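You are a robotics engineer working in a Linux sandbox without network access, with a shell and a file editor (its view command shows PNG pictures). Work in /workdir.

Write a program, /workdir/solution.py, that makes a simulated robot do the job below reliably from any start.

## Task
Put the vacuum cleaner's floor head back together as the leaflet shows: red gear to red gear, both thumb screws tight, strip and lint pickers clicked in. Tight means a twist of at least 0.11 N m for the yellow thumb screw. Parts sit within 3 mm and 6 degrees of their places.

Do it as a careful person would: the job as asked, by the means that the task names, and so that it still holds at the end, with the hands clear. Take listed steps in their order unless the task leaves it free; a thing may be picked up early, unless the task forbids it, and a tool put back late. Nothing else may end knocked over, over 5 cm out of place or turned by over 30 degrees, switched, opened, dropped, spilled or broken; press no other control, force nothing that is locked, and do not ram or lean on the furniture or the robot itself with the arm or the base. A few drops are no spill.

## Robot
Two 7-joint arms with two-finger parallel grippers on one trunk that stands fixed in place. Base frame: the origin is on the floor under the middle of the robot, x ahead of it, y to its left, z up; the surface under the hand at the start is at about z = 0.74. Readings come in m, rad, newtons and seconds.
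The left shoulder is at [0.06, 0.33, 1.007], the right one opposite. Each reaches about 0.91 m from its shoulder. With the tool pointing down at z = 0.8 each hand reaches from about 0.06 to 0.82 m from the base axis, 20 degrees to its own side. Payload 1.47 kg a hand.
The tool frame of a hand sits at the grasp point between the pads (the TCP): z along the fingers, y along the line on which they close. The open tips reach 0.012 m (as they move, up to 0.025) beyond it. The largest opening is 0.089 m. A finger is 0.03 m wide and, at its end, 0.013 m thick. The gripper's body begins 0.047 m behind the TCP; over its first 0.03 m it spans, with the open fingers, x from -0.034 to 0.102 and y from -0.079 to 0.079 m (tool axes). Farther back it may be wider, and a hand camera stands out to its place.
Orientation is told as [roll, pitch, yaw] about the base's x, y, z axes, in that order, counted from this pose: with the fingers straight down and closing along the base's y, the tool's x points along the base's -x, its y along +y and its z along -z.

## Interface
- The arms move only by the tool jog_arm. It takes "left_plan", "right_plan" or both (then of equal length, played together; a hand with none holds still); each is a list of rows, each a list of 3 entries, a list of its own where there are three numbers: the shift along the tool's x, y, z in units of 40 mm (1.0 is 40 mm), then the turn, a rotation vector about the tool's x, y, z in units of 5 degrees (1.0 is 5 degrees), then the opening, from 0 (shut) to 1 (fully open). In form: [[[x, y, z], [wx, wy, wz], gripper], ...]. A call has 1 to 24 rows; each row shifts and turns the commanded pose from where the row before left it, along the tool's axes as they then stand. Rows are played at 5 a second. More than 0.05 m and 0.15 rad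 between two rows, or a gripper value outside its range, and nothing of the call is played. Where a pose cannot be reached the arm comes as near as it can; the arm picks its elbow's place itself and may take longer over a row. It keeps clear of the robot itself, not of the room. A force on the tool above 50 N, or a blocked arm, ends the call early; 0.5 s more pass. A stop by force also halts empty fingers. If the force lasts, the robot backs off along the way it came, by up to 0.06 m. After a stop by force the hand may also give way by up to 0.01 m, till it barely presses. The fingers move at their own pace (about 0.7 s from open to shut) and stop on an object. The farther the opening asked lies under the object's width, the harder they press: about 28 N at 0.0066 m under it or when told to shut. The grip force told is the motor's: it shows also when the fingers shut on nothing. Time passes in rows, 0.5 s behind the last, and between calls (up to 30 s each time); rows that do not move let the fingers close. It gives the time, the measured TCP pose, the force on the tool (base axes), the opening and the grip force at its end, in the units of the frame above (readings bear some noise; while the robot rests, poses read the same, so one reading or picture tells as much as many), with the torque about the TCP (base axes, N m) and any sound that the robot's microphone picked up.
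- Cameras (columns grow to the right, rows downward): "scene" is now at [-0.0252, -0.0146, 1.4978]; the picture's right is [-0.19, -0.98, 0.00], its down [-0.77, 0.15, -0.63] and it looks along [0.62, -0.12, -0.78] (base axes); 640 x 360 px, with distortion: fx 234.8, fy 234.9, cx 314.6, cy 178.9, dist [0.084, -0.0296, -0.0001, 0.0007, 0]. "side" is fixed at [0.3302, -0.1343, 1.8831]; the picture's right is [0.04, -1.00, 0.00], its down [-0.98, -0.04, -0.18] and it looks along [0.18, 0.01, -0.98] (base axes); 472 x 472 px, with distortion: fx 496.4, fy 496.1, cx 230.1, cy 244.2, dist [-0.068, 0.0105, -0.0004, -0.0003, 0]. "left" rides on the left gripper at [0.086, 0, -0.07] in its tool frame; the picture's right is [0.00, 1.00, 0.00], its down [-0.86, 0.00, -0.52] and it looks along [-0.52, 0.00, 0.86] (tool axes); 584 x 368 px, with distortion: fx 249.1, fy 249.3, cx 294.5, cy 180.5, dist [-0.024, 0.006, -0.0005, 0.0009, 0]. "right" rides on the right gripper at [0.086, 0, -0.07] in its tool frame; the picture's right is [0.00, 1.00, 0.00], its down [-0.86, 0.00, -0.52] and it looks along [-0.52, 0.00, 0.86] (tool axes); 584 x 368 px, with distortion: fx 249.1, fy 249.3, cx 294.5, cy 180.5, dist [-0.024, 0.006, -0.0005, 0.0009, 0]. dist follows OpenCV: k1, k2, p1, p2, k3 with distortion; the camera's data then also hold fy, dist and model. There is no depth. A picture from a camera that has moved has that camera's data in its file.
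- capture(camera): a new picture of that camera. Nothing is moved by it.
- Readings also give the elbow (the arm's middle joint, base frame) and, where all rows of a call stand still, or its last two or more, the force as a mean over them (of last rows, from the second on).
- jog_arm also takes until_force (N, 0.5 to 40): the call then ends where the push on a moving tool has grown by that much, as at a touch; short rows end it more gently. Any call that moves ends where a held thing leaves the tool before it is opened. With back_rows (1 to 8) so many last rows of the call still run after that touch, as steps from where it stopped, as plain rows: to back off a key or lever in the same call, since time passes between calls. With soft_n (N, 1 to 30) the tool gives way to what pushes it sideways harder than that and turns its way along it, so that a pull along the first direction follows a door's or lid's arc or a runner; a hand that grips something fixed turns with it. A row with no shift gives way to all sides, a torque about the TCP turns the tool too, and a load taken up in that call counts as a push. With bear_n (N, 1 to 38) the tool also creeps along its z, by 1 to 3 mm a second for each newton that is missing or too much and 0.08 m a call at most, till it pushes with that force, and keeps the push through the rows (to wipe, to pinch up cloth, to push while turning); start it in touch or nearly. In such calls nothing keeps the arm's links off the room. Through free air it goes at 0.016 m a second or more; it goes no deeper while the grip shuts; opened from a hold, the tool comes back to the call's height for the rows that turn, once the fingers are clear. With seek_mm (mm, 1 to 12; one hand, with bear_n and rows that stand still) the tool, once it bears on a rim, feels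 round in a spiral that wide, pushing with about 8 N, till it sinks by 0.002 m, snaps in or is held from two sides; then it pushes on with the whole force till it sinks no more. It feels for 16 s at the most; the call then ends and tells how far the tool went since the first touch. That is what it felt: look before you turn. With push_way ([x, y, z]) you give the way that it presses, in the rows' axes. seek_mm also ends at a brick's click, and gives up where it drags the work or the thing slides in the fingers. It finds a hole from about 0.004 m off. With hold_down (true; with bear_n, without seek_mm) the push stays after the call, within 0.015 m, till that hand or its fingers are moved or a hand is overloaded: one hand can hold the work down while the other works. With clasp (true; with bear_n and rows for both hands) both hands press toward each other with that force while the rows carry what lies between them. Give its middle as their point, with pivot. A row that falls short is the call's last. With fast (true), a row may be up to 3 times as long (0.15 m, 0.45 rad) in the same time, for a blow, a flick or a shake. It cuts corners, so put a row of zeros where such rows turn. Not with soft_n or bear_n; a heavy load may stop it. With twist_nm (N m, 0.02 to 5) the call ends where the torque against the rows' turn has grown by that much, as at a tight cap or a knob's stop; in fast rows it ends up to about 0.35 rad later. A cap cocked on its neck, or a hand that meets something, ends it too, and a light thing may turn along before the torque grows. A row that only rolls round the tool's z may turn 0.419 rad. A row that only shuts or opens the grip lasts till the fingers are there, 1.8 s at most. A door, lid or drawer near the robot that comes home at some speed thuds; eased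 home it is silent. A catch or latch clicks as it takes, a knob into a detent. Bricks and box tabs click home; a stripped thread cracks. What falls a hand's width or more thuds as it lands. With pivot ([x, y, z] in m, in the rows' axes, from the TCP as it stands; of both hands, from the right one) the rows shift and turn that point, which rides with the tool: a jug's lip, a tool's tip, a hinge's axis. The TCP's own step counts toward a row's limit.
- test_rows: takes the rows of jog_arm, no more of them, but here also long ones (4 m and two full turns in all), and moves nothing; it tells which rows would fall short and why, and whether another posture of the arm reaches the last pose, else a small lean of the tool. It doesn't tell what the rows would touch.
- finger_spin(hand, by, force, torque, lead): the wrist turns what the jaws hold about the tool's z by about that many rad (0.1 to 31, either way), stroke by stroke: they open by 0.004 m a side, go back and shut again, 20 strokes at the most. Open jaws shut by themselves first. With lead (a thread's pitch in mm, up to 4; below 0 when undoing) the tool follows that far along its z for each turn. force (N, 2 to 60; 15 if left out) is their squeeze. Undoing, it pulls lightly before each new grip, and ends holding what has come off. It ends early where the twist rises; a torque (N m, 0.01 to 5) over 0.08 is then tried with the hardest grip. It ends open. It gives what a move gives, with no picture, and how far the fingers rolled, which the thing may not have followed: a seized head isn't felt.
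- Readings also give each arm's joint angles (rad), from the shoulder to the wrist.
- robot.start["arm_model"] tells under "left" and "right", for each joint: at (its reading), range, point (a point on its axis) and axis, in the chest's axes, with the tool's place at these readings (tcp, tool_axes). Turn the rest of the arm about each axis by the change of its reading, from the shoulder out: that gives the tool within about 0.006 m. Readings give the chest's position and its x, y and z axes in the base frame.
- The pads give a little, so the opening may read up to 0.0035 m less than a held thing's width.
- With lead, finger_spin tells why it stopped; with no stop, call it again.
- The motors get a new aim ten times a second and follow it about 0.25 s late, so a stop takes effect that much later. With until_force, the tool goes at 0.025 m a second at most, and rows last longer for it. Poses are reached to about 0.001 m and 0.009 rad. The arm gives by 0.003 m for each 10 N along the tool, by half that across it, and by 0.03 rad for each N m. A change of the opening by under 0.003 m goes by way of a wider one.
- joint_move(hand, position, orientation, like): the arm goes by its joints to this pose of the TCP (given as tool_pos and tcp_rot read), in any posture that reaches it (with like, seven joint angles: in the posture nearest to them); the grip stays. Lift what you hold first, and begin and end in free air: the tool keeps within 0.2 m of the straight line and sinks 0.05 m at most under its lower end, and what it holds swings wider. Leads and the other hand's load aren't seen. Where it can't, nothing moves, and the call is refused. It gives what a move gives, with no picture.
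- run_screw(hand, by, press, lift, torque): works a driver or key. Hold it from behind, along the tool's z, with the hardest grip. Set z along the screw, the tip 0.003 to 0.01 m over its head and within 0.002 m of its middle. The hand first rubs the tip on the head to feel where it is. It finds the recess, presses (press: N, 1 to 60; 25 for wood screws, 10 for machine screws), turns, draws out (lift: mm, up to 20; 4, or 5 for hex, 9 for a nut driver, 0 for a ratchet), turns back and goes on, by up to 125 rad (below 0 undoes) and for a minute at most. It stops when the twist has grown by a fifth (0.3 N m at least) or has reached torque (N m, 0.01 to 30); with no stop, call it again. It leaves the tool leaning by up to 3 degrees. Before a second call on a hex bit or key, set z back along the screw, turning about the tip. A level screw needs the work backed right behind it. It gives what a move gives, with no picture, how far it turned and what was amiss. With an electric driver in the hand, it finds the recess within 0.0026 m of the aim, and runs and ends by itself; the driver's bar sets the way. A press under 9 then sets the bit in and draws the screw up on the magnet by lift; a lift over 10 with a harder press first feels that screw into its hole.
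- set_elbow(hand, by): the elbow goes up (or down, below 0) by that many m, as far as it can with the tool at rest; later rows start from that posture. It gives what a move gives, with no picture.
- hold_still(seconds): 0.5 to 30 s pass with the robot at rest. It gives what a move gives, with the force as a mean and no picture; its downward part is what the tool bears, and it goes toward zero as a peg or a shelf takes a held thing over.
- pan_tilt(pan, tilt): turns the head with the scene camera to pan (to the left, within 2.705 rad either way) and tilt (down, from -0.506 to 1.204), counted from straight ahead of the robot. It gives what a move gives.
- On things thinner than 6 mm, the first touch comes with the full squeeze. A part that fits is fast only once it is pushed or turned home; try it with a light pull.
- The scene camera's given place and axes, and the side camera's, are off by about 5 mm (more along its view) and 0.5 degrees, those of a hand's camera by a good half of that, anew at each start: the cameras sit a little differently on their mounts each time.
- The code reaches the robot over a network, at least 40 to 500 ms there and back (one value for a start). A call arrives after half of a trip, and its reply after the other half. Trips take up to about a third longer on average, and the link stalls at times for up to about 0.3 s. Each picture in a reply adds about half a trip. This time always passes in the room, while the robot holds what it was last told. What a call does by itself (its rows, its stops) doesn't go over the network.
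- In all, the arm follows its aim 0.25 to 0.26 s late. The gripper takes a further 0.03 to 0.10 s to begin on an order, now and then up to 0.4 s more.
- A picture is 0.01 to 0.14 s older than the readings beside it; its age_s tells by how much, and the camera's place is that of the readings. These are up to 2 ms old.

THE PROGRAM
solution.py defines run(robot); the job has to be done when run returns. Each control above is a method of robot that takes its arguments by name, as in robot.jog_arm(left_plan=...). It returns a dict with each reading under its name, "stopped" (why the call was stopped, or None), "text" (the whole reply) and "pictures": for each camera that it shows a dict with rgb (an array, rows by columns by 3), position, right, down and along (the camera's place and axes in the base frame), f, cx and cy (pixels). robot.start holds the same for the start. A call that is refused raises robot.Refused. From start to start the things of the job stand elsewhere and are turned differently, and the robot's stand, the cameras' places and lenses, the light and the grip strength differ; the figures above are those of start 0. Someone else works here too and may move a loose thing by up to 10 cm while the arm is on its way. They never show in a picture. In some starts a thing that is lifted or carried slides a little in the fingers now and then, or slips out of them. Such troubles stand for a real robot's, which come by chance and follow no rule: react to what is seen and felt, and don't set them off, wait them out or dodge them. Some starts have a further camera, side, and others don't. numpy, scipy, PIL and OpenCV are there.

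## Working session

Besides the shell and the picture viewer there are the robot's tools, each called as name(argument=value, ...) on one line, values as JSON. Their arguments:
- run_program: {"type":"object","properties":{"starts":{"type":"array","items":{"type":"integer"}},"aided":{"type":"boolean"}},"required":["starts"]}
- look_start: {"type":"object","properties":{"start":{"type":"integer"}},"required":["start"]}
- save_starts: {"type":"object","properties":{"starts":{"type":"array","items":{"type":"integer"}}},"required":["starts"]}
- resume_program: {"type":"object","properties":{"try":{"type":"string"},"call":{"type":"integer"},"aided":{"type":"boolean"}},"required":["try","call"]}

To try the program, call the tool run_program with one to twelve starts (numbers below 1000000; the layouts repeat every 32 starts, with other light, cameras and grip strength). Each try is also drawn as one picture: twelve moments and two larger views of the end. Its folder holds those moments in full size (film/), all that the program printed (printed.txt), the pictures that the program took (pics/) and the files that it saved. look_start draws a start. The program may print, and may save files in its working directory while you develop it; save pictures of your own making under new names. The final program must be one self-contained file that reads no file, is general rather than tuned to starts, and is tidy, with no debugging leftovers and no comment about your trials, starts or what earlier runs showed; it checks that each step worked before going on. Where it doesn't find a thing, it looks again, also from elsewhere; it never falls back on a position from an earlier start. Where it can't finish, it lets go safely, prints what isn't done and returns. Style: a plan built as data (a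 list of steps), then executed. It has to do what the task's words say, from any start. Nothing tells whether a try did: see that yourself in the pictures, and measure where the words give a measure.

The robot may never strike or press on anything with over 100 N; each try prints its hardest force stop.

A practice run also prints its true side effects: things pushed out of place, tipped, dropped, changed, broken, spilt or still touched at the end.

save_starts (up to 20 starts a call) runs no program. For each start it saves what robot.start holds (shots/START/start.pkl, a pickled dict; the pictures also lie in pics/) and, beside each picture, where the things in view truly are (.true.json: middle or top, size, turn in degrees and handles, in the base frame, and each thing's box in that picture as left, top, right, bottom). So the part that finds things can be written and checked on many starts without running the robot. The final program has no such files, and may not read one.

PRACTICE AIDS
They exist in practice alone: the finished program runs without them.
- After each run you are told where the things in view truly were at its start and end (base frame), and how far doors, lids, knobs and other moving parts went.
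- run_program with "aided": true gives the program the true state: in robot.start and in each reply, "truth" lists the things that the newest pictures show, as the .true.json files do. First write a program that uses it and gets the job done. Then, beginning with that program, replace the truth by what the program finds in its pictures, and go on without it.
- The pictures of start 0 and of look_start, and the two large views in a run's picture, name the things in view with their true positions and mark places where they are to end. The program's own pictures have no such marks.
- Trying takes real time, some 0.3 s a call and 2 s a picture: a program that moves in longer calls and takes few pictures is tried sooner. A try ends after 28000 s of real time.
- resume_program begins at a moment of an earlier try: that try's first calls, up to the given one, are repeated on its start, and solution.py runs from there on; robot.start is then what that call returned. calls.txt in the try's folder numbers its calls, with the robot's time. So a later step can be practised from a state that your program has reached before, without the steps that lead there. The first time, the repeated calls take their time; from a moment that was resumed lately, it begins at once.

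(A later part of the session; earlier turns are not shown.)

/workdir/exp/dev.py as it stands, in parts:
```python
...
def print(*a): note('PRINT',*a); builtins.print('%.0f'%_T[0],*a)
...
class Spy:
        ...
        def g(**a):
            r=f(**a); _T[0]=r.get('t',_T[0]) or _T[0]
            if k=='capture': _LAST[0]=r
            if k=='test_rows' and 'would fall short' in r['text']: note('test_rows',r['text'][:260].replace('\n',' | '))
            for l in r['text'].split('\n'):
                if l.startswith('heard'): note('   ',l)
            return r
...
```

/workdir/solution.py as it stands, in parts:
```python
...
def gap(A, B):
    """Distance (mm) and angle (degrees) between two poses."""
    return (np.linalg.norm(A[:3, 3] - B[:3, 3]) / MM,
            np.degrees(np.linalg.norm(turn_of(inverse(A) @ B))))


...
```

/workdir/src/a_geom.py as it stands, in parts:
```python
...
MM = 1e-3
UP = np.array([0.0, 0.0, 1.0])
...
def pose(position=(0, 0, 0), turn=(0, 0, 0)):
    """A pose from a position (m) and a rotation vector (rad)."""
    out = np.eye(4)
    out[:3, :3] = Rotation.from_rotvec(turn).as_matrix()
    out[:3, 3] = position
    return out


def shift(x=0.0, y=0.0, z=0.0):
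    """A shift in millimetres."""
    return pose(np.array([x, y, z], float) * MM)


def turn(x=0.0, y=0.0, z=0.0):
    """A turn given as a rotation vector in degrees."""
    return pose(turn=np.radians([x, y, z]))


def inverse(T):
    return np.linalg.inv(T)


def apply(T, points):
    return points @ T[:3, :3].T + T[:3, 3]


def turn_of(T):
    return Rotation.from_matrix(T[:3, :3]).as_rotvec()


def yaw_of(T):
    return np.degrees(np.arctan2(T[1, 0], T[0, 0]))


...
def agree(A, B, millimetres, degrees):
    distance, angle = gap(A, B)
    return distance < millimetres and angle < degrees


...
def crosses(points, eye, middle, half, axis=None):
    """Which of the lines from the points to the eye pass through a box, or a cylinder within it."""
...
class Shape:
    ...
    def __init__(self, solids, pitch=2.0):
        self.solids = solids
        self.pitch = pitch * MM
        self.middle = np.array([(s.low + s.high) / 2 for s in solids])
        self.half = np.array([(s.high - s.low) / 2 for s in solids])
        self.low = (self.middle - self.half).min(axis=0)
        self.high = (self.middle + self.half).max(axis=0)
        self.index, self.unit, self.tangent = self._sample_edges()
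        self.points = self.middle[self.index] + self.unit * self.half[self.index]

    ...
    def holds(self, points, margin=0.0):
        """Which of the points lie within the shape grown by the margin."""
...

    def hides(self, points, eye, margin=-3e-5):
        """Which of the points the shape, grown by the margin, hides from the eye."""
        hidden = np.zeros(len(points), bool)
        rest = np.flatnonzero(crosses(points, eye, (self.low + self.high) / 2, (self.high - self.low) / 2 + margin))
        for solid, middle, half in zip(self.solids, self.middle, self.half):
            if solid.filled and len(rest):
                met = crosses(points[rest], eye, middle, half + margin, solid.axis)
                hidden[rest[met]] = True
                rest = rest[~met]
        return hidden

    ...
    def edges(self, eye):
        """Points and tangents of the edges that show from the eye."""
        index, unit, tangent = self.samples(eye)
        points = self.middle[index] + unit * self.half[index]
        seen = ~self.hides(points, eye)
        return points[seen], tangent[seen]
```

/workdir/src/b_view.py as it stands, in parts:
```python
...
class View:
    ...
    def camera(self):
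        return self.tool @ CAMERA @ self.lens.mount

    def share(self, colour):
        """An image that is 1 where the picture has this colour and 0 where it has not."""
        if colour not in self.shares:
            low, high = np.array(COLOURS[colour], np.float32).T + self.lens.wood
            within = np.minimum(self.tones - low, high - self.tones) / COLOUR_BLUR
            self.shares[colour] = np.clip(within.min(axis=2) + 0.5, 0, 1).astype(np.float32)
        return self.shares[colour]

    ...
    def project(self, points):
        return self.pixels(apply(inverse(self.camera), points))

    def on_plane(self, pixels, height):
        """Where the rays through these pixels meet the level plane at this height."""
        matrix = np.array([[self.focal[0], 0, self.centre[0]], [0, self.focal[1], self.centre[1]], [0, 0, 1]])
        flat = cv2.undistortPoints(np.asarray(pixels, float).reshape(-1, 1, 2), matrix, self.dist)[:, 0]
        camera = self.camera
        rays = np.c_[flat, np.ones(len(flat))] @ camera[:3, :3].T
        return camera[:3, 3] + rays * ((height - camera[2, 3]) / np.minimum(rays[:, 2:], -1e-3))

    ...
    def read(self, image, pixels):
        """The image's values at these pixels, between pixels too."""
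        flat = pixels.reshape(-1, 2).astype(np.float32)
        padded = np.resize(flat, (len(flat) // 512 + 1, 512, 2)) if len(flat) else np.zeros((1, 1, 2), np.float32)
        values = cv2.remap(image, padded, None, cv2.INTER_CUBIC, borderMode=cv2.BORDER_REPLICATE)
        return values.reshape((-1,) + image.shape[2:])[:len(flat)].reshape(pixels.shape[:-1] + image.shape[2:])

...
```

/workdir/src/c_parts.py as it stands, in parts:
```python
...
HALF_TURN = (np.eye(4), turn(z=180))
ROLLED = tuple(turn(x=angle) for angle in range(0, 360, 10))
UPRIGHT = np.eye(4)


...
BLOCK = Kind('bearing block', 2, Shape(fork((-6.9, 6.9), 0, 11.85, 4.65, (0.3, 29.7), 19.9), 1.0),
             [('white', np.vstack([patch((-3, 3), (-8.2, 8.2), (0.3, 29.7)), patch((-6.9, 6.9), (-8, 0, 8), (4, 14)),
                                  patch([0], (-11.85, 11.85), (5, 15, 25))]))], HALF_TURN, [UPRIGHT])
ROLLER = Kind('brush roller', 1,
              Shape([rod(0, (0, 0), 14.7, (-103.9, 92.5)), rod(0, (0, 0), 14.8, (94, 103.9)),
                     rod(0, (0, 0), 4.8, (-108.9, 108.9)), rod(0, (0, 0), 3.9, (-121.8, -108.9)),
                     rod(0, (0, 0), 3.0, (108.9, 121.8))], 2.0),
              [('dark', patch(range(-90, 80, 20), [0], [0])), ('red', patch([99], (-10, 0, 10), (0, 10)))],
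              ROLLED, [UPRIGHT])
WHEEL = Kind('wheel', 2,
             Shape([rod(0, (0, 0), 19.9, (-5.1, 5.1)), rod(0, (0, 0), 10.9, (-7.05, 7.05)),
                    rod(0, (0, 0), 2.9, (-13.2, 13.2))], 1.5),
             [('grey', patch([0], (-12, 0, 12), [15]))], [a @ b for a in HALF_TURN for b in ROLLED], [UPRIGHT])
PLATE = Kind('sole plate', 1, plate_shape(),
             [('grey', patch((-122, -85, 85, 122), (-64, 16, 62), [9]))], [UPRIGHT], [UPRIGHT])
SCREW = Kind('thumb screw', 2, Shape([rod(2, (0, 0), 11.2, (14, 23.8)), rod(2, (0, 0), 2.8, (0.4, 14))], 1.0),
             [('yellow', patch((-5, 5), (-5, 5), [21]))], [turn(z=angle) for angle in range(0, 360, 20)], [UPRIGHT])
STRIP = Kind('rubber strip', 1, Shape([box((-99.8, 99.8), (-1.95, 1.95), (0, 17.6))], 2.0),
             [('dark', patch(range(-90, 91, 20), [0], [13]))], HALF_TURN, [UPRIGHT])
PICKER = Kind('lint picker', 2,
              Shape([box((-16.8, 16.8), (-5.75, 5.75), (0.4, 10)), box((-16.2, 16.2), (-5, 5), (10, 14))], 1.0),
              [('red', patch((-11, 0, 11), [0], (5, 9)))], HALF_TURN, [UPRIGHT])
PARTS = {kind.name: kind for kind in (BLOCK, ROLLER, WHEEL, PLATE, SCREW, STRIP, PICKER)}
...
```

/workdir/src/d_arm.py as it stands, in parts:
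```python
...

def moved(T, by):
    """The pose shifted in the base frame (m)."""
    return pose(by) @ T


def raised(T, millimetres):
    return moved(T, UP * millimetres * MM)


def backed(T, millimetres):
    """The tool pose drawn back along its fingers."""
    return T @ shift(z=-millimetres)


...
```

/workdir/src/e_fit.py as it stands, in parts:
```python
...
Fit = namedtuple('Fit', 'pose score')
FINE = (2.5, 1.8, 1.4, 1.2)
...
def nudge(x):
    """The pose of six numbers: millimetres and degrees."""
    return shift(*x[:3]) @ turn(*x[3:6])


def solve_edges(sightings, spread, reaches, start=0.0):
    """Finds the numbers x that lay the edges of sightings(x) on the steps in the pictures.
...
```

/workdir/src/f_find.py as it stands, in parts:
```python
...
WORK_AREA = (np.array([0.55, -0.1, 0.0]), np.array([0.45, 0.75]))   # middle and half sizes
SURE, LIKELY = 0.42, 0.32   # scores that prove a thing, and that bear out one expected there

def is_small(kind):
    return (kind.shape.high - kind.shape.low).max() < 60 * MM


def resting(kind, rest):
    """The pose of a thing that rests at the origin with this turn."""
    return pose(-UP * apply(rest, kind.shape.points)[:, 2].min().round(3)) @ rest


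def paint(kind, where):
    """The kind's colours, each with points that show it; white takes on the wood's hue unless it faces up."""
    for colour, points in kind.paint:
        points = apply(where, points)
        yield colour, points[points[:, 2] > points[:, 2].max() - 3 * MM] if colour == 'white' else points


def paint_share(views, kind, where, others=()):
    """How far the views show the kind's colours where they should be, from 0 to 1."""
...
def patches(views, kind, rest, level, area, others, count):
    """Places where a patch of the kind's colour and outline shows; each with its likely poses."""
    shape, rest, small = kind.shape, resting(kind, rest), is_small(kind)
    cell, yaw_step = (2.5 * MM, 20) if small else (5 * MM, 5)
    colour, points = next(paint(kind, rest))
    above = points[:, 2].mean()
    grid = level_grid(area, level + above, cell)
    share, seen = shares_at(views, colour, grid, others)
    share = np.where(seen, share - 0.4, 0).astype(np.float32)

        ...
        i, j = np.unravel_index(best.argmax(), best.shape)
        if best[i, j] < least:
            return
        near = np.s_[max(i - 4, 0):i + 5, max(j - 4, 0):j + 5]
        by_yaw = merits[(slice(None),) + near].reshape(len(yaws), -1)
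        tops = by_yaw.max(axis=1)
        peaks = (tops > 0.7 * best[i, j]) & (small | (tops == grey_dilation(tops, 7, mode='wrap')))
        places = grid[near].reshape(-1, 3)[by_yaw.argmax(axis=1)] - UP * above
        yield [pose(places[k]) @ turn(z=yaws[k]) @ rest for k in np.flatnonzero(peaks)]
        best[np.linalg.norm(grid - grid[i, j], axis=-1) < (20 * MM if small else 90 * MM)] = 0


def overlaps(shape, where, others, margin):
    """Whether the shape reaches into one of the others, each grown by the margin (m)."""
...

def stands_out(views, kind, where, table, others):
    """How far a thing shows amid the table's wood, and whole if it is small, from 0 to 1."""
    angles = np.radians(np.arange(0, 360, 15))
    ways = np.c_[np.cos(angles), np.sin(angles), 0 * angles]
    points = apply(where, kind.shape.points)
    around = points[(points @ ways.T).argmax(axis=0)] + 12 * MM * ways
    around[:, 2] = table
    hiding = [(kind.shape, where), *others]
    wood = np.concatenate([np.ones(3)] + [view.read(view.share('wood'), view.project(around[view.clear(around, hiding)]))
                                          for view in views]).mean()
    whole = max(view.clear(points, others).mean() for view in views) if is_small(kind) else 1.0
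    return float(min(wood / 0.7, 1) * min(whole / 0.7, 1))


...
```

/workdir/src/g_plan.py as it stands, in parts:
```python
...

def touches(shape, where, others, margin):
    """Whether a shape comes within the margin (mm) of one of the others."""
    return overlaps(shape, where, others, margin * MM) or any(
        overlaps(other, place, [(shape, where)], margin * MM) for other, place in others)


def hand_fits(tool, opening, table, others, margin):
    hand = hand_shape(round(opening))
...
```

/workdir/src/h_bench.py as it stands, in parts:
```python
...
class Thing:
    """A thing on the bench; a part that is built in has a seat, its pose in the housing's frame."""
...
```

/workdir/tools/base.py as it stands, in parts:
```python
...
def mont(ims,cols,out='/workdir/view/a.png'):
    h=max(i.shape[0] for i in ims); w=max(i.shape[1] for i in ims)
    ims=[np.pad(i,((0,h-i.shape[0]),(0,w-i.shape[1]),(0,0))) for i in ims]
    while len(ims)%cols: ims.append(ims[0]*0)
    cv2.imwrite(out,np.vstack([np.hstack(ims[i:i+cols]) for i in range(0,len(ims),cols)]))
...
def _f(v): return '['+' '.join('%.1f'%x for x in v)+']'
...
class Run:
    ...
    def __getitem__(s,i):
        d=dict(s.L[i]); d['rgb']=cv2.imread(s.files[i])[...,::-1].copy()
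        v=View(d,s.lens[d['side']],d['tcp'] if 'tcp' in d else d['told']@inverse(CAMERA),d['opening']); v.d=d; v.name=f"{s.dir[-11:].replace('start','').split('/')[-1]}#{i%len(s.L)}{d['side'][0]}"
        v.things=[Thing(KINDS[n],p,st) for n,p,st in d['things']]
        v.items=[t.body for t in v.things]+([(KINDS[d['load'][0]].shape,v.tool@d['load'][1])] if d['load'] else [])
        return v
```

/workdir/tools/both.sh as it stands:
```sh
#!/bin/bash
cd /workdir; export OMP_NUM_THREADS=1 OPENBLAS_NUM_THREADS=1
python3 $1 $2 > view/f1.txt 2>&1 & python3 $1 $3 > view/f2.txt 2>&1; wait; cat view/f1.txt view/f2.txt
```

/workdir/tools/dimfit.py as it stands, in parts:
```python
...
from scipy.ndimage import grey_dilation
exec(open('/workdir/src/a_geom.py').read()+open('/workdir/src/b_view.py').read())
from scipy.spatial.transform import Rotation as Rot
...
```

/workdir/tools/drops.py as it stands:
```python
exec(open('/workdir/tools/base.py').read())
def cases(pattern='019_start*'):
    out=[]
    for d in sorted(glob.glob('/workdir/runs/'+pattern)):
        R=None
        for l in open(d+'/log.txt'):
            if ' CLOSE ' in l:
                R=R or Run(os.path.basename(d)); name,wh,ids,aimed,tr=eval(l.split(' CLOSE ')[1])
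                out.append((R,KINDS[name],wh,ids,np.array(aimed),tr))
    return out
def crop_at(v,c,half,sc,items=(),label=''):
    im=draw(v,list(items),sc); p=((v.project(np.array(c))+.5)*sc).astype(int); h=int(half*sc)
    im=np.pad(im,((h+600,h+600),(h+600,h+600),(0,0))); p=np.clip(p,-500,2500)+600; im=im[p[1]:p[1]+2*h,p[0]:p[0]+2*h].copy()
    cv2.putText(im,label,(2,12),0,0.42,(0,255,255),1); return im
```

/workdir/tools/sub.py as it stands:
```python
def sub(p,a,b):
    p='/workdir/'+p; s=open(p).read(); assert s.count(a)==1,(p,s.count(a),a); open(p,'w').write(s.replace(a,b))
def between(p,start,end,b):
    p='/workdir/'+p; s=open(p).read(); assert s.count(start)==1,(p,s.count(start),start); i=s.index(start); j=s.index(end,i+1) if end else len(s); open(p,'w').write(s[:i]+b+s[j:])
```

```bash
cd /workdir && cp -r src /tmp/src_old
cat > /tmp/ed.py <<'EOF'
exec(open('/workdir/tools/sub.py').read())
sub('src/c_parts.py',"ROLLED = tuple(turn(x=angle) for angle in range(0, 360, 10))\n","ROLLED = tuple(turn(x=angle) for angle in range(0, 360, 10))\nANY_YAW = tuple(turn(z=angle) for angle in range(0, 360, 15))\n")
sub('src/c_parts.py',"[turn(z=angle) for angle in range(0, 360, 20)], [UPRIGHT])","ANY_YAW, [UPRIGHT])")
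sub('src/c_parts.py',"[0], [13]))], HALF_TURN, [UPRIGHT])","[0], [13]))],\n             [a @ b for a in HALF_TURN for b in (UPRIGHT, shift(z=17.6) @ turn(x=180))], [UPRIGHT])")
sub('src/f_find.py',"yield [pose(places[k]) @ turn(z=yaws[k]) @ rest for k in np.flatnonzero(peaks)]","yield [pose(places[k]) @ turn(z=yaws[k]) @ rest for k in np.argsort(-tops) if peaks[k]]")
sub('src/f_find.py',"each with its likely poses.","each with its likely poses, the best first.")
sub('src/f_find.py',"SURE, LIKELY = 0.42, 0.32   # scores that prove a thing, and that bear out one expected there","SURE, LIKELY, NESTED = 0.42, 0.32, 0.2   # scores that prove a thing, bear out one expected there, and one in its nest")
sub('src/f_find.py','''def stands_out(''','''def touches(shape, where, others, margin):
    """Whether a shape comes within the margin (mm) of one of the others."""
    return overlaps(shape, where, others, margin * MM) or any(
        overlaps(other, place, [(shape, where)], margin * MM) for other, place in others)


def stands_out(''')
sub('src/a_geom.py','''        self.index, self.unit''','''        self.centre = (self.low + self.high) / 2
        self.index, self.unit''')
sub('src/a_geom.py',"crosses(points, eye, (self.low + self.high) / 2,","crosses(points, eye, self.centre,")
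sub('src/a_geom.py','''    def hides(self''','''    def lowest(self, where):
        """The height of the shape's lowest point in this pose."""
        return apply(where, self.points)[:, 2].min()

    def hides(self''')
sub('src/f_find.py',"apply(rest, kind.shape.points)[:, 2].min().round(3)","kind.shape.lowest(rest).round(3)")
EOF
python3 /tmp/ed.py
cat > src/f_finf.py <<'EOF'


# ------------------------------------------------------------------ finding a part in any pose

DIRECTIONS = 8
ROLLS = {ROLLER.name: [0], STRIP.name: (0, 45, 90, 135), PLATE.name: (0, 7, -7, 14, -14)}   # of the long parts
SQUARE = [pose(turn=vector) for vector in Rotation.create_group('O').as_rotvec()]


def tilt_of(kind, where):
    """How far (degrees) a part is from upright."""
    return np.degrees(np.arccos(np.clip(max(where[2, :3] @ alike[:3, 2] for alike in kind.alike), -1, 1)))


def same_pose(kind, A, B, millimetres, degrees):
    return any(agree(A @ alike, B, millimetres, degrees) for alike in kind.alike)


@functools.lru_cache(maxsize=None)
def all_turns(name):
    """Orientations that cover all in which a small part may lie, each differing visibly from the others."""
    kind = PARTS[name]
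    corners = np.array(list(itertools.product(*zip(kind.shape.low, kind.shape.high))))[:4] - kind.shape.centre
    turns = np.vstack([[(turn(z=yaw) @ square)[:3, :3] for yaw in range(0, 90, 2) for square in SQUARE],
                       Rotation.random(40000, random_state=0).as_matrix()])
    tree, left = cKDTree((turns @ corners.T).reshape(len(turns), -1)), np.ones(len(turns), bool)
    alikes = np.array([alike[:3, :3] @ corners.T for alike in kind.alike])
    chosen = []
    for i, one in enumerate(turns):
        if left[i]:
            chosen.append(pose(turn=Rotation.from_matrix(one).as_rotvec()))
            for near in tree.query_ball_point((one @ alikes).reshape(len(alikes), -1), 8 * MM):
                left[near] = False
    return chosen


def turns_near(kind, yaw):
    """Orientations in which a long part may lie with about this yaw, either way round."""
    return [turn(z=yaw + more + about) @ turn(y=pitch) @ turn(x=roll)
            for more in range(-6, 7, 2) for about in ([0] if kind is STRIP else (0, 180))
            for pitch in range(-18, 19, 3) for roll in ROLLS[kind.name]]


def edge_maps(view, border):
    """For each direction a padded image that is 1 on edges across it, and falls off beside them."""
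    across, down = (cv2.Sobel(view.levels, -1, k, 1 - k) * np.float32((1, 1.5, 1.5)) / 8 for k in (1, 0))
    slopes = np.array([np.linalg.norm(across * np.cos(angle) + down * np.sin(angle), axis=2)
                       for angle in np.arange(DIRECTIONS) * np.pi / DIRECTIONS]) / view.levels[..., 0]
    strength = np.clip((slopes - 0.015) / 0.06, 0, 1) * (slopes / (slopes.max(axis=0) + 1e-6)) ** 4
    falloff = -(np.mgrid[-3:4, -3:4] ** 2).sum(axis=0) / 18
    maps = grey_dilation(strength, structure=falloff[None]).astype(np.float32)
    return np.pad(maps, ((0, 0), (border, border), (border, border)))


def likely_poses(views, kind, turns, centre, reach, table):
    """For each turn the place within reach (m) of a centre whose edges and colour suit the views; the best first."""
    grid = np.mgrid[-1:1:21j, -1:1:21j, -1:1:21j].reshape(3, -1).T * reach + centre
    grid = grid[grid[:, 2] > table]
    tinted = np.mean([view.read(cv2.GaussianBlur(view.share(kind.paint[0][0]), (0, 0), 5), view.project(grid))
                      for view in views], axis=0)
    prepared = []
    for view in views:
        shifts = np.clip(np.round(view.project(grid) - view.project(centre)).astype(int), -100, 100)
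        prepared.append((view, edge_maps(view, 100), shifts.min(axis=0), shifts - shifts.min(axis=0)))
    found = []
    for turned in turns:
        where, merit = pose(centre) @ turned @ pose(-kind.shape.centre), 0
        for view, maps, first, shifts in prepared:
            _, pixels, normals = view.edges(kind.shape, where)
            directions = np.round(np.arctan2(*normals.T[::-1]) / np.pi * DIRECTIONS).astype(int) % DIRECTIONS
            width, height = shifts.max(axis=0) + 1
            some = list(zip(np.round(pixels).astype(int) + first + 100, directions))[::len(pixels) // 60 + 1]
            image = sum((maps[k, y:y + height, x:x + width] for (x, y), k in some), np.zeros((height, width), np.float32))
            merit = merit + image[shifts[:, 1], shifts[:, 0]] / max(len(some), 20)
        above_table = kind.shape.lowest(where) - centre[2] + grid[:, 2] > table - 4 * MM
        merit = merit * (0.6 + 0.4 * np.minimum(tinted / 0.5, 1)) * above_table
        found.append(Fit(moved(where, grid[merit.argmax()] - centre), merit.max() / len(views)))
    return sorted(found, key=lambda f: -f.score)


def fit_freely(views, kind, guess, others):
    """Refines all six numbers of a pose."""
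    frame = pose(apply(guess, kind.shape.centre))
    inner = inverse(frame) @ guess
    x, score = solve_edges(lambda n: [(view, kind.shape, frame @ nudge(n) @ inner, others) for view in views],
                           (6, 6, 6, 15, 15, 15), (5, 5, 4, 3) + FINE)
    return Fit(frame @ nudge(x) @ inner, score)


def plausibility(kind, where, table, others):
    """About 1 if a part can lie so; less if it floats or sinks into something, more if it is upright."""
    def meets(lift, margin):
        there = raised(where, lift)
        return kind.shape.lowest(there) < table or touches(kind.shape, there, others, margin)

    sunk = sum(meets(lift, -1.0) for lift in (0.8, 1.6, 2.6, 4.0))
    return 0.85 ** sunk * (1.0 if meets(-2.5, 0.5) else 0.7) * (1.12 if tilt_of(kind, where) < 8 else 1.0)


def tidied(kind, where, table):
    """The pose with a round part's y axis level, and set square on the table if it nearly is."""
    if kind in (ROLLER, WHEEL):
        where = where @ turn(x=np.degrees(np.arctan2(-where[2, 1], where[2, 2])))
    elif kind is SCREW:
        where = where @ turn(z=np.degrees(np.arctan2(where[2, 1], where[2, 0])))
    if abs(kind.shape.lowest(where) - table) > 2 * MM:
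        return where
    axis = where[:3, np.abs(where[2, :3]).argmax()]
    if abs(axis[2]) > np.cos(np.radians(5 if is_small(kind) else 1)):
        centre = apply(where, kind.shape.centre)
        where = pose(centre, np.cross(axis, UP) * np.sign(axis[2])) @ pose(-centre) @ where
    return moved(where, UP * (table - kind.shape.lowest(where)))


def identify(views, kind, lead, table, others):
    """Fits of a part that lies in any pose near the lead, as views from several sides show it."""
    turns = all_turns(kind.name) if is_small(kind) else turns_near(kind, yaw_of(lead))
    rough = likely_poses(views, kind, turns, lead[:3, 3], 25 * MM, table)
    turns = [pose(turn=turn_of(where)) for where, _ in rough[:len(rough) // 2]]
    found = []
    for guess, _ in likely_poses(views, kind, turns, apply(rough[0].pose, kind.shape.centre), 12 * MM, table)[:14]:
        where, score = fit_freely(views, kind, guess, others)
        tinted = 0.5 + 0.5 * paint_share(views, kind, where, others)
        found.append(Fit(tidied(kind, where, table), score * tinted * plausibility(kind, where, table, others)))
    return found


def leads(view, kind, table, area, things):
    """Rough poses of the middles of whatever shows in a part's colour and size, the likeliest first."""
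    alike = [thing.body for thing in things if thing.kind.paint[0][0] in (kind.paint[0][0], 'ink')]
    eye = view.camera[:3, 3]
    for guesses in patches([view], kind, UPRIGHT, table, area, alike, 6):
        seen = apply(guesses[0], np.array([*kind.shape.centre[:2], next(paint(kind, UPRIGHT))[1][:, 2].mean()]))
        heights = np.arange(table + 50 * MM, table, -MM)
        ray = eye + (seen - eye) * ((heights - eye[2]) / (seen[2] - eye[2]))[:, None]
        met = np.any([thing.kind.shape.holds(apply(inverse(thing.pose), ray)) for thing in things] + [heights < table + 3 * MM], axis=0)
        yield pose(ray[max(met.argmax() - 10, 0)]) @ turn(z=yaw_of(guesses[0]))
EOF
cat > /tmp/ed.py <<'EOF'
exec(open('/workdir/tools/sub.py').read())
s=open('/workdir/src/d_arm.py').read()
i=s.index('def moved('); j=s.index('def backed(')
blk=s[i:j]; open('/workdir/src/d_arm.py','w').write(s[:i]+s[j:])
sub('src/a_geom.py','def turn_of(T):',blk+'def turn_of(T):')
EOF
python3 /tmp/ed.py
sed -i '/^def touches/,/^$/d' src/g_plan.py
cat > tools/t_fallen.py <<'EOF'
exec(open('/workdir/tools/drops.py').read())
import time
ims=[]; C=cases(); sel=[int(a) for a in sys.argv[2:]]
for n in sel:
    R,k,wh,ids,aimed,tr=C[n]; V=[R[i] for i in ids]; others=V[0].items; t0=time.time(); far=R[ids[0]-1]; c=np.array(tr['centre'])
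    L=list(leads(far,k,.74,(far.on_plane(far.centre,.74)[0],(.22,.22)),far.things))
    lead=min(L,key=lambda p:np.linalg.norm(p[:3,3]-c))
    F=sorted(identify(V,k,lead,.74,others),key=lambda f:-f.score); f=F[0]
    alt=[g for g in F if not same_pose(k,g.pose,f.pose,4,20)]
    print(n,k.name[-6:],'t%.0f'%(time.time()-t0),'lead',_f((lead[:3,3]-c)*1e3),'err',_f((apply(f.pose,k.shape.centre)-c)*1e3),'tilt %.0f/%d'%(tilt_of(k,f.pose),tr['tilt']),'%.2f'%f.score,'alt %.2f t%.0f'%(alt[0].score,tilt_of(k,alt[0].pose)) if alt else '','paint %.2f pl %.2f'%(paint_share(V,k,f.pose,others),plausibility(k,f.pose,.74,others)),flush=True)
    for v in V[:2]: ims.append(crop_at(v,tr['centre'],50 if is_small(k) else 150,2.4 if is_small(k) else .8,[(k.shape,f.pose)],f"{n} {f.score:.2f}"))
mont(ims,6,f'/workdir/view/{sys.argv[1]}.png')
EOF
sed -i "s/v.things=\[Thing(KINDS\[n\],p,st)/v.things=[Thing(KINDS[n],p)/" tools/base.py
tools/both.sh tools/t_fallen.py "a 8 9 10 19 1 2 3 4 5 6 7 11 12 13 14" "b 20 21 30 15 16 17 18 22 23 24 25 26 27 28 29"
```

```text
8  strip t14 lead [0.0 -1.5 -9.0] err [-0.8 -0.1 -0.4] tilt 87/90 0.75 alt 0.72 t87 paint 1.00 pl 0.85
9 roller t13 lead [11.5 10.9 -20.0] err [0.3 0.2 -2.7] tilt 9/14 0.56 alt 0.28 t4 paint 1.00 pl 0.61
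10  plate t61 lead [7.4 2.4 -26.0] err [-0.2 0.5 -1.6] tilt 2/2 0.74  paint 1.00 pl 1.12
19  strip t12 lead [-3.4 -5.7 3.0] err [-0.1 -0.4 0.1] tilt 3/0 0.79 alt 0.57 t6 paint 1.00 pl 1.12
1 wheel t10 lead [2.2 0.4 -8.0] err [-0.2 0.4 -0.1] tilt 0/25 0.72 alt 0.24 t37 paint 1.00 pl 1.12
2  block t30 lead [1.4 -2.4 -5.0] err [-0.3 -0.0 -1.1] tilt 0/0 0.81 alt 0.70 t179 paint 1.00 pl 1.12
3  block t24 lead [4.6 2.4 -3.0] err [0.3 -0.0 -0.3] tilt 0/0 0.59 alt 0.49 t180 paint 1.00 pl 1.12
4  screw t7 lead [2.1 -5.3 3.0] err [0.3 0.1 -0.4] tilt 59/58 0.64 alt 0.27 t11 paint 1.00 pl 1.00
5  screw t6 lead [-4.3 -1.9 0.0] err [-0.2 -0.4 -0.3] tilt 180/180 0.68 alt 0.45 t167 paint 1.00 pl 1.00
6 picker t22 lead [-1.4 -0.8 4.0] err [-1.0 0.0 0.3] tilt 85/90 0.79 alt 0.68 t90 paint 1.00 pl 1.00
7 picker t19 lead [-4.7 -0.4 5.0] err [-0.3 0.4 -0.2] tilt 0/0 0.68 alt 0.60 t104 paint 1.00 pl 1.12
11 wheel t11 lead [2.9 2.1 -8.0] err [0.2 -0.2 -0.1] tilt 0/12 0.77 alt 0.22 t38 paint 1.00 pl 1.12
12 wheel t9 lead [-1.5 -2.5 -1.0] err [-0.0 0.5 0.2] tilt 67/87 0.42 alt 0.19 t84 paint 1.00 pl 0.52
13  block t32 lead [2.0 -3.2 -3.0] err [-0.0 -0.3 -0.3] tilt 61/62 0.68 alt 0.22 t90 paint 1.00 pl 1.00
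14  block t30 lead [5.6 1.5 -5.0] err [0.5 0.3 -0.5] tilt 1/0 0.87 alt 0.70 t179 paint 1.00 pl 1.12
20 roller t14 lead [13.2 12.5 -20.0] err [0.5 -0.4 0.3] tilt 11/14 0.71 alt 0.51 t11 paint 1.00 pl 1.00
21  plate t61 lead [3.3 -2.3 -25.0] err [-0.4 -0.0 -1.2] tilt 3/2 0.79  paint 1.00 pl 1.12
30  strip t11 lead [3.3 -6.5 -4.0] err [-0.3 0.3 -1.0] tilt 90/91 0.80  paint 1.00 pl 1.00
15  screw t9 lead [2.9 1.3 -2.0] err [-0.6 0.4 0.1] tilt 2/0 0.82  paint 1.00 pl 1.12
16  screw t7 lead [4.1 -5.6 1.0] err [0.2 0.3 0.2] tilt 90/90 0.59 alt 0.39 t132 paint 1.00 pl 1.00
17 picker t21 lead [0.4 0.3 4.0] err [0.3 0.5 0.5] tilt 90/90 0.85 alt 0.59 t178 paint 1.00 pl 1.00
18 picker t20 lead [0.3 -0.6 5.0] err [-0.2 0.2 -0.2] tilt 0/0 0.76 alt 0.55 t105 paint 1.00 pl 1.12
22 wheel t8 lead [-3.1 2.5 -1.0] err [-0.5 3.6 0.2] tilt 65/67 0.44  paint 1.00 pl 1.00
23 wheel t9 lead [0.9 10.0 -1.0] err [0.4 4.9 0.2] tilt 66/67 0.43  paint 1.00 pl 1.00
24  block t31 lead [4.2 0.0 -2.0] err [-0.0 0.3 1.2] tilt 89/90 0.62 alt 0.54 t91 paint 1.00 pl 1.00
25  block t30 lead [2.9 4.0 -5.0] err [0.3 0.2 1.4] tilt 47/48 0.59 alt 0.19 t109 paint 1.00 pl 1.00
26  screw t8 lead [6.6 12.5 -1.0] err [0.2 0.2 -0.3] tilt 88/90 0.66 alt 0.41 t65 paint 1.00 pl 1.00
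27  screw t8 lead [3.9 1.5 -14.0] err [0.6 0.4 0.6] tilt 22/22 0.79 alt 0.37 t27 paint 1.00 pl 1.00
28 picker t20 lead [-0.2 0.0 5.0] err [0.3 -0.0 -0.2] tilt 0/0 0.70 alt 0.60 t180 paint 1.00 pl 1.12
29 picker t23 lead [0.5 1.4 3.0] err [-0.6 -0.2 0.7] tilt 2/0 0.71 alt 0.54 t173 paint 1.00 pl 1.12
```

```bash
cd /workdir && cat > /tmp/t.py <<'EOF'
exec(open('/workdir/tools/drops.py').read())
C=cases()
for n in (1,11,12,22,23,4,16,26):
    R,k,wh,ids,aimed,tr=C[n]; out=[]
    for i in range(ids[0]-1,len(R.L)):
        x=[t for t in (R.L[i]['truth'] or []) if t['name']==tr['name'] and np.linalg.norm(np.array(t['centre'])-tr['centre'])<0.03]
        if x and (i<=ids[-1]+1 or len(out)<9 and R.L[i]['t']-tl>25): tl=R.L[i]['t']; out.append('%.0f:%s y%.0f t%.0f'%(R.L[i]['t'],_f((np.array(x[0]['centre'])-tr['centre'])[:2]*1e3),x[0]['yaw'],x[0].get('tilt',0)))
    print(n,k.name,wh,' | '.join(out))
EOF
python3 /tmp/t.py
```

```text
1 wheel table 220:[0.0 0.0] y-67 t25 | 226:[0.0 0.0] y-67 t25 | 232:[0.0 0.0] y-67 t25 | 240:[0.0 0.0] y-67 t25 | 257:[0.0 0.0] y-67 t25 | 283:[0.0 0.0] y-67 t25 | 311:[0.0 0.0] y-67 t25 | 338:[0.0 0.0] y-67 t25 | 371:[0.0 0.0] y-67 t25
11 wheel table 173:[0.0 0.0] y-79 t12 | 178:[0.0 0.0] y-79 t12 | 185:[0.0 0.0] y-79 t12 | 193:[0.0 0.0] y-79 t12 | 199:[0.0 0.0] y-79 t12 | 225:[0.0 0.0] y-79 t12 | 251:[0.0 0.0] y-79 t12 | 277:[0.0 0.0] y-79 t12 | 308:[0.0 0.0] y-79 t12
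12 wheel table 220:[0.0 0.0] y21 t87 | 225:[0.0 0.0] y20 t87 | 231:[0.0 0.0] y20 t87 | 238:[0.0 0.0] y20 t87 | 243:[0.0 0.0] y20 t87 | 272:[0.0 0.0] y20 t87 | 308:[0.0 0.0] y19 t86 | 338:[6.0 -10.0] y-27 t68 | 369:[10.0 -13.0] y-30 t67
22 wheel table 152:[-1.0 6.0] y-86 t67 | 156:[0.0 5.0] y-86 t67 | 162:[0.0 3.0] y-86 t67 | 170:[0.0 0.0] y-86 t67 | 176:[0.0 -2.0] y-86 t67 | 203:[1.0 -10.0] y-86 t67 | 246:[2.0 -24.0] y-86 t67
23 wheel table 197:[-1.0 7.0] y-86 t67 | 203:[0.0 5.0] y-86 t67 | 209:[0.0 3.0] y-86 t67 | 217:[0.0 0.0] y-86 t67 | 221:[0.0 -1.0] y-86 t67 | 251:[1.0 -11.0] y-86 t67 | 278:[2.0 -19.0] y-86 t67 | 304:[2.0 -27.0] y-85 t67
4 thumb screw table 371:[0.0 0.0] y-91 t58 | 375:[0.0 0.0] y-91 t58 | 381:[0.0 0.0] y-91 t58 | 389:[0.0 0.0] y-91 t58 | 395:[0.0 0.0] y-91 t58 | 422:[0.0 0.0] y-91 t58 | 454:[0.0 0.0] y-91 t58 | 481:[0.0 0.0] y-91 t58 | 510:[0.0 0.0] y-91 t58
16 thumb screw holder 455:[0.0 0.0] y-142 t90 | 459:[0.0 0.0] y-142 t90 | 465:[0.0 0.0] y-142 t90 | 474:[0.0 0.0] y-142 t90 | 480:[0.0 0.0] y-142 t90 | 509:[0.0 0.0] y-142 t90 | 534:[0.0 0.0] y-142 t90 | 566:[0.0 0.0] y-142 t90 | 592:[0.0 0.0] y-142 t90
26 thumb screw housing 353:[0.0 0.0] y-8 t90 | 364:[0.0 0.0] y-8 t90 | 370:[0.0 0.0] y-8 t90 | 378:[0.0 0.0] y-8 t90 | 392:[0.0 0.0] y-8 t90 | 418:[0.0 0.0] y-8 t90 | 443:[0.0 0.0] y-8 t90 | 471:[0.0 0.0] y-8 t90 | 497:[0.0 0.0] y-8 t90
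```

```bash
cd /workdir && cat > /tmp/ed.py <<'EOF'
exec(open('/workdir/tools/sub.py').read())
sub('src/f_finf.py',"rough = likely_poses(views, kind, turns, lead[:3, 3], 25 * MM, table)","rough = likely_poses(views, kind, turns, np.maximum(lead[:3, 3], (-9, -9, table + 20 * MM)), 25 * MM, table)")
EOF
python3 /tmp/ed.py; cat > /tmp/t.py <<'EOF'
exec(open('/workdir/tools/drops.py').read())
C=cases()
for n in map(int,sys.argv[1:]):
    R,k,wh,ids,aimed,tr=C[n]; V=[R[i] for i in ids]; th=V[0].things; c=np.array(tr['centre']); out=[]
    gone=[x for x in C[:n+1] if x[0] is R]
    for kk in (BLOCK,WHEEL,PICKER,STRIP):
        for lead in list(leads(V[0],kk,.74,(c,(.09,.09)),th))[:2]:
            if any(np.linalg.norm(lead[:2,3]-x[5]['centre'][:2])<.03 for x in gone): continue
            f=max(identify(V,kk,lead,.74,V[0].items),key=lambda f:f.score)
            near=min(th,key=lambda t:gap(t.pose,f.pose)[0])
            out.append('%s %.2f(%s %.0f)'%(kk.name[-6:],f.score,near.kind.name[-6:],gap(near.pose,f.pose)[0]))
    print(n,wh,'; '.join(out),flush=True)
EOF
tools/both.sh /tmp/t.py "2 5 6 13 14 16 17" "22 24 25 26 27 29 7"
```

```text
2 housing  block 0.26(ousing 127); picker 0.21(ousing 100); picker 0.22(ousing 102)
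5 holder  block 0.07(picker 151); picker 0.41(picker 1); picker 0.08(picker 154)
6 housing  block 0.13(ousing 79);  block 0.11(ousing 94)
13 housing picker 0.09(ousing 37); picker 0.23( screw 98);  strip 0.39(ousing 133);  strip 0.37(picker 127)
14 housing picker 0.12(ousing 72)
16 holder  block 0.06(holder 190);  block 0.08(holder 231); wheel 0.13(holder 197); picker 0.14(holder 208)
17 housing wheel 0.11(ousing 109)
22 table picker 0.20( strip 86);  strip 0.39(ousing 99);  strip 0.08(holder 52)
24 housing  strip 0.16(ousing 83);  strip 0.15( block 52)
25 holder wheel 0.08(holder 100);  strip 0.19(holder 79);  strip 0.07(holder 28)
26 housing picker 0.18(ousing 95); picker 0.26(ousing 73);  strip 0.24(ousing 87);  strip 0.18(ousing 98)
27 housing  block 0.15( strip 63); wheel 0.35( strip 65)
29 housing wheel 0.11(ousing 54);  strip 0.42(ousing 75);  strip 0.13(ousing 95)
7 table  block 0.11(holder 67);  block 0.22(holder 186); wheel 0.19(holder 57); wheel 0.10(holder 179);  strip 0.33(holder 194);  strip 0.33(holder 217)
```

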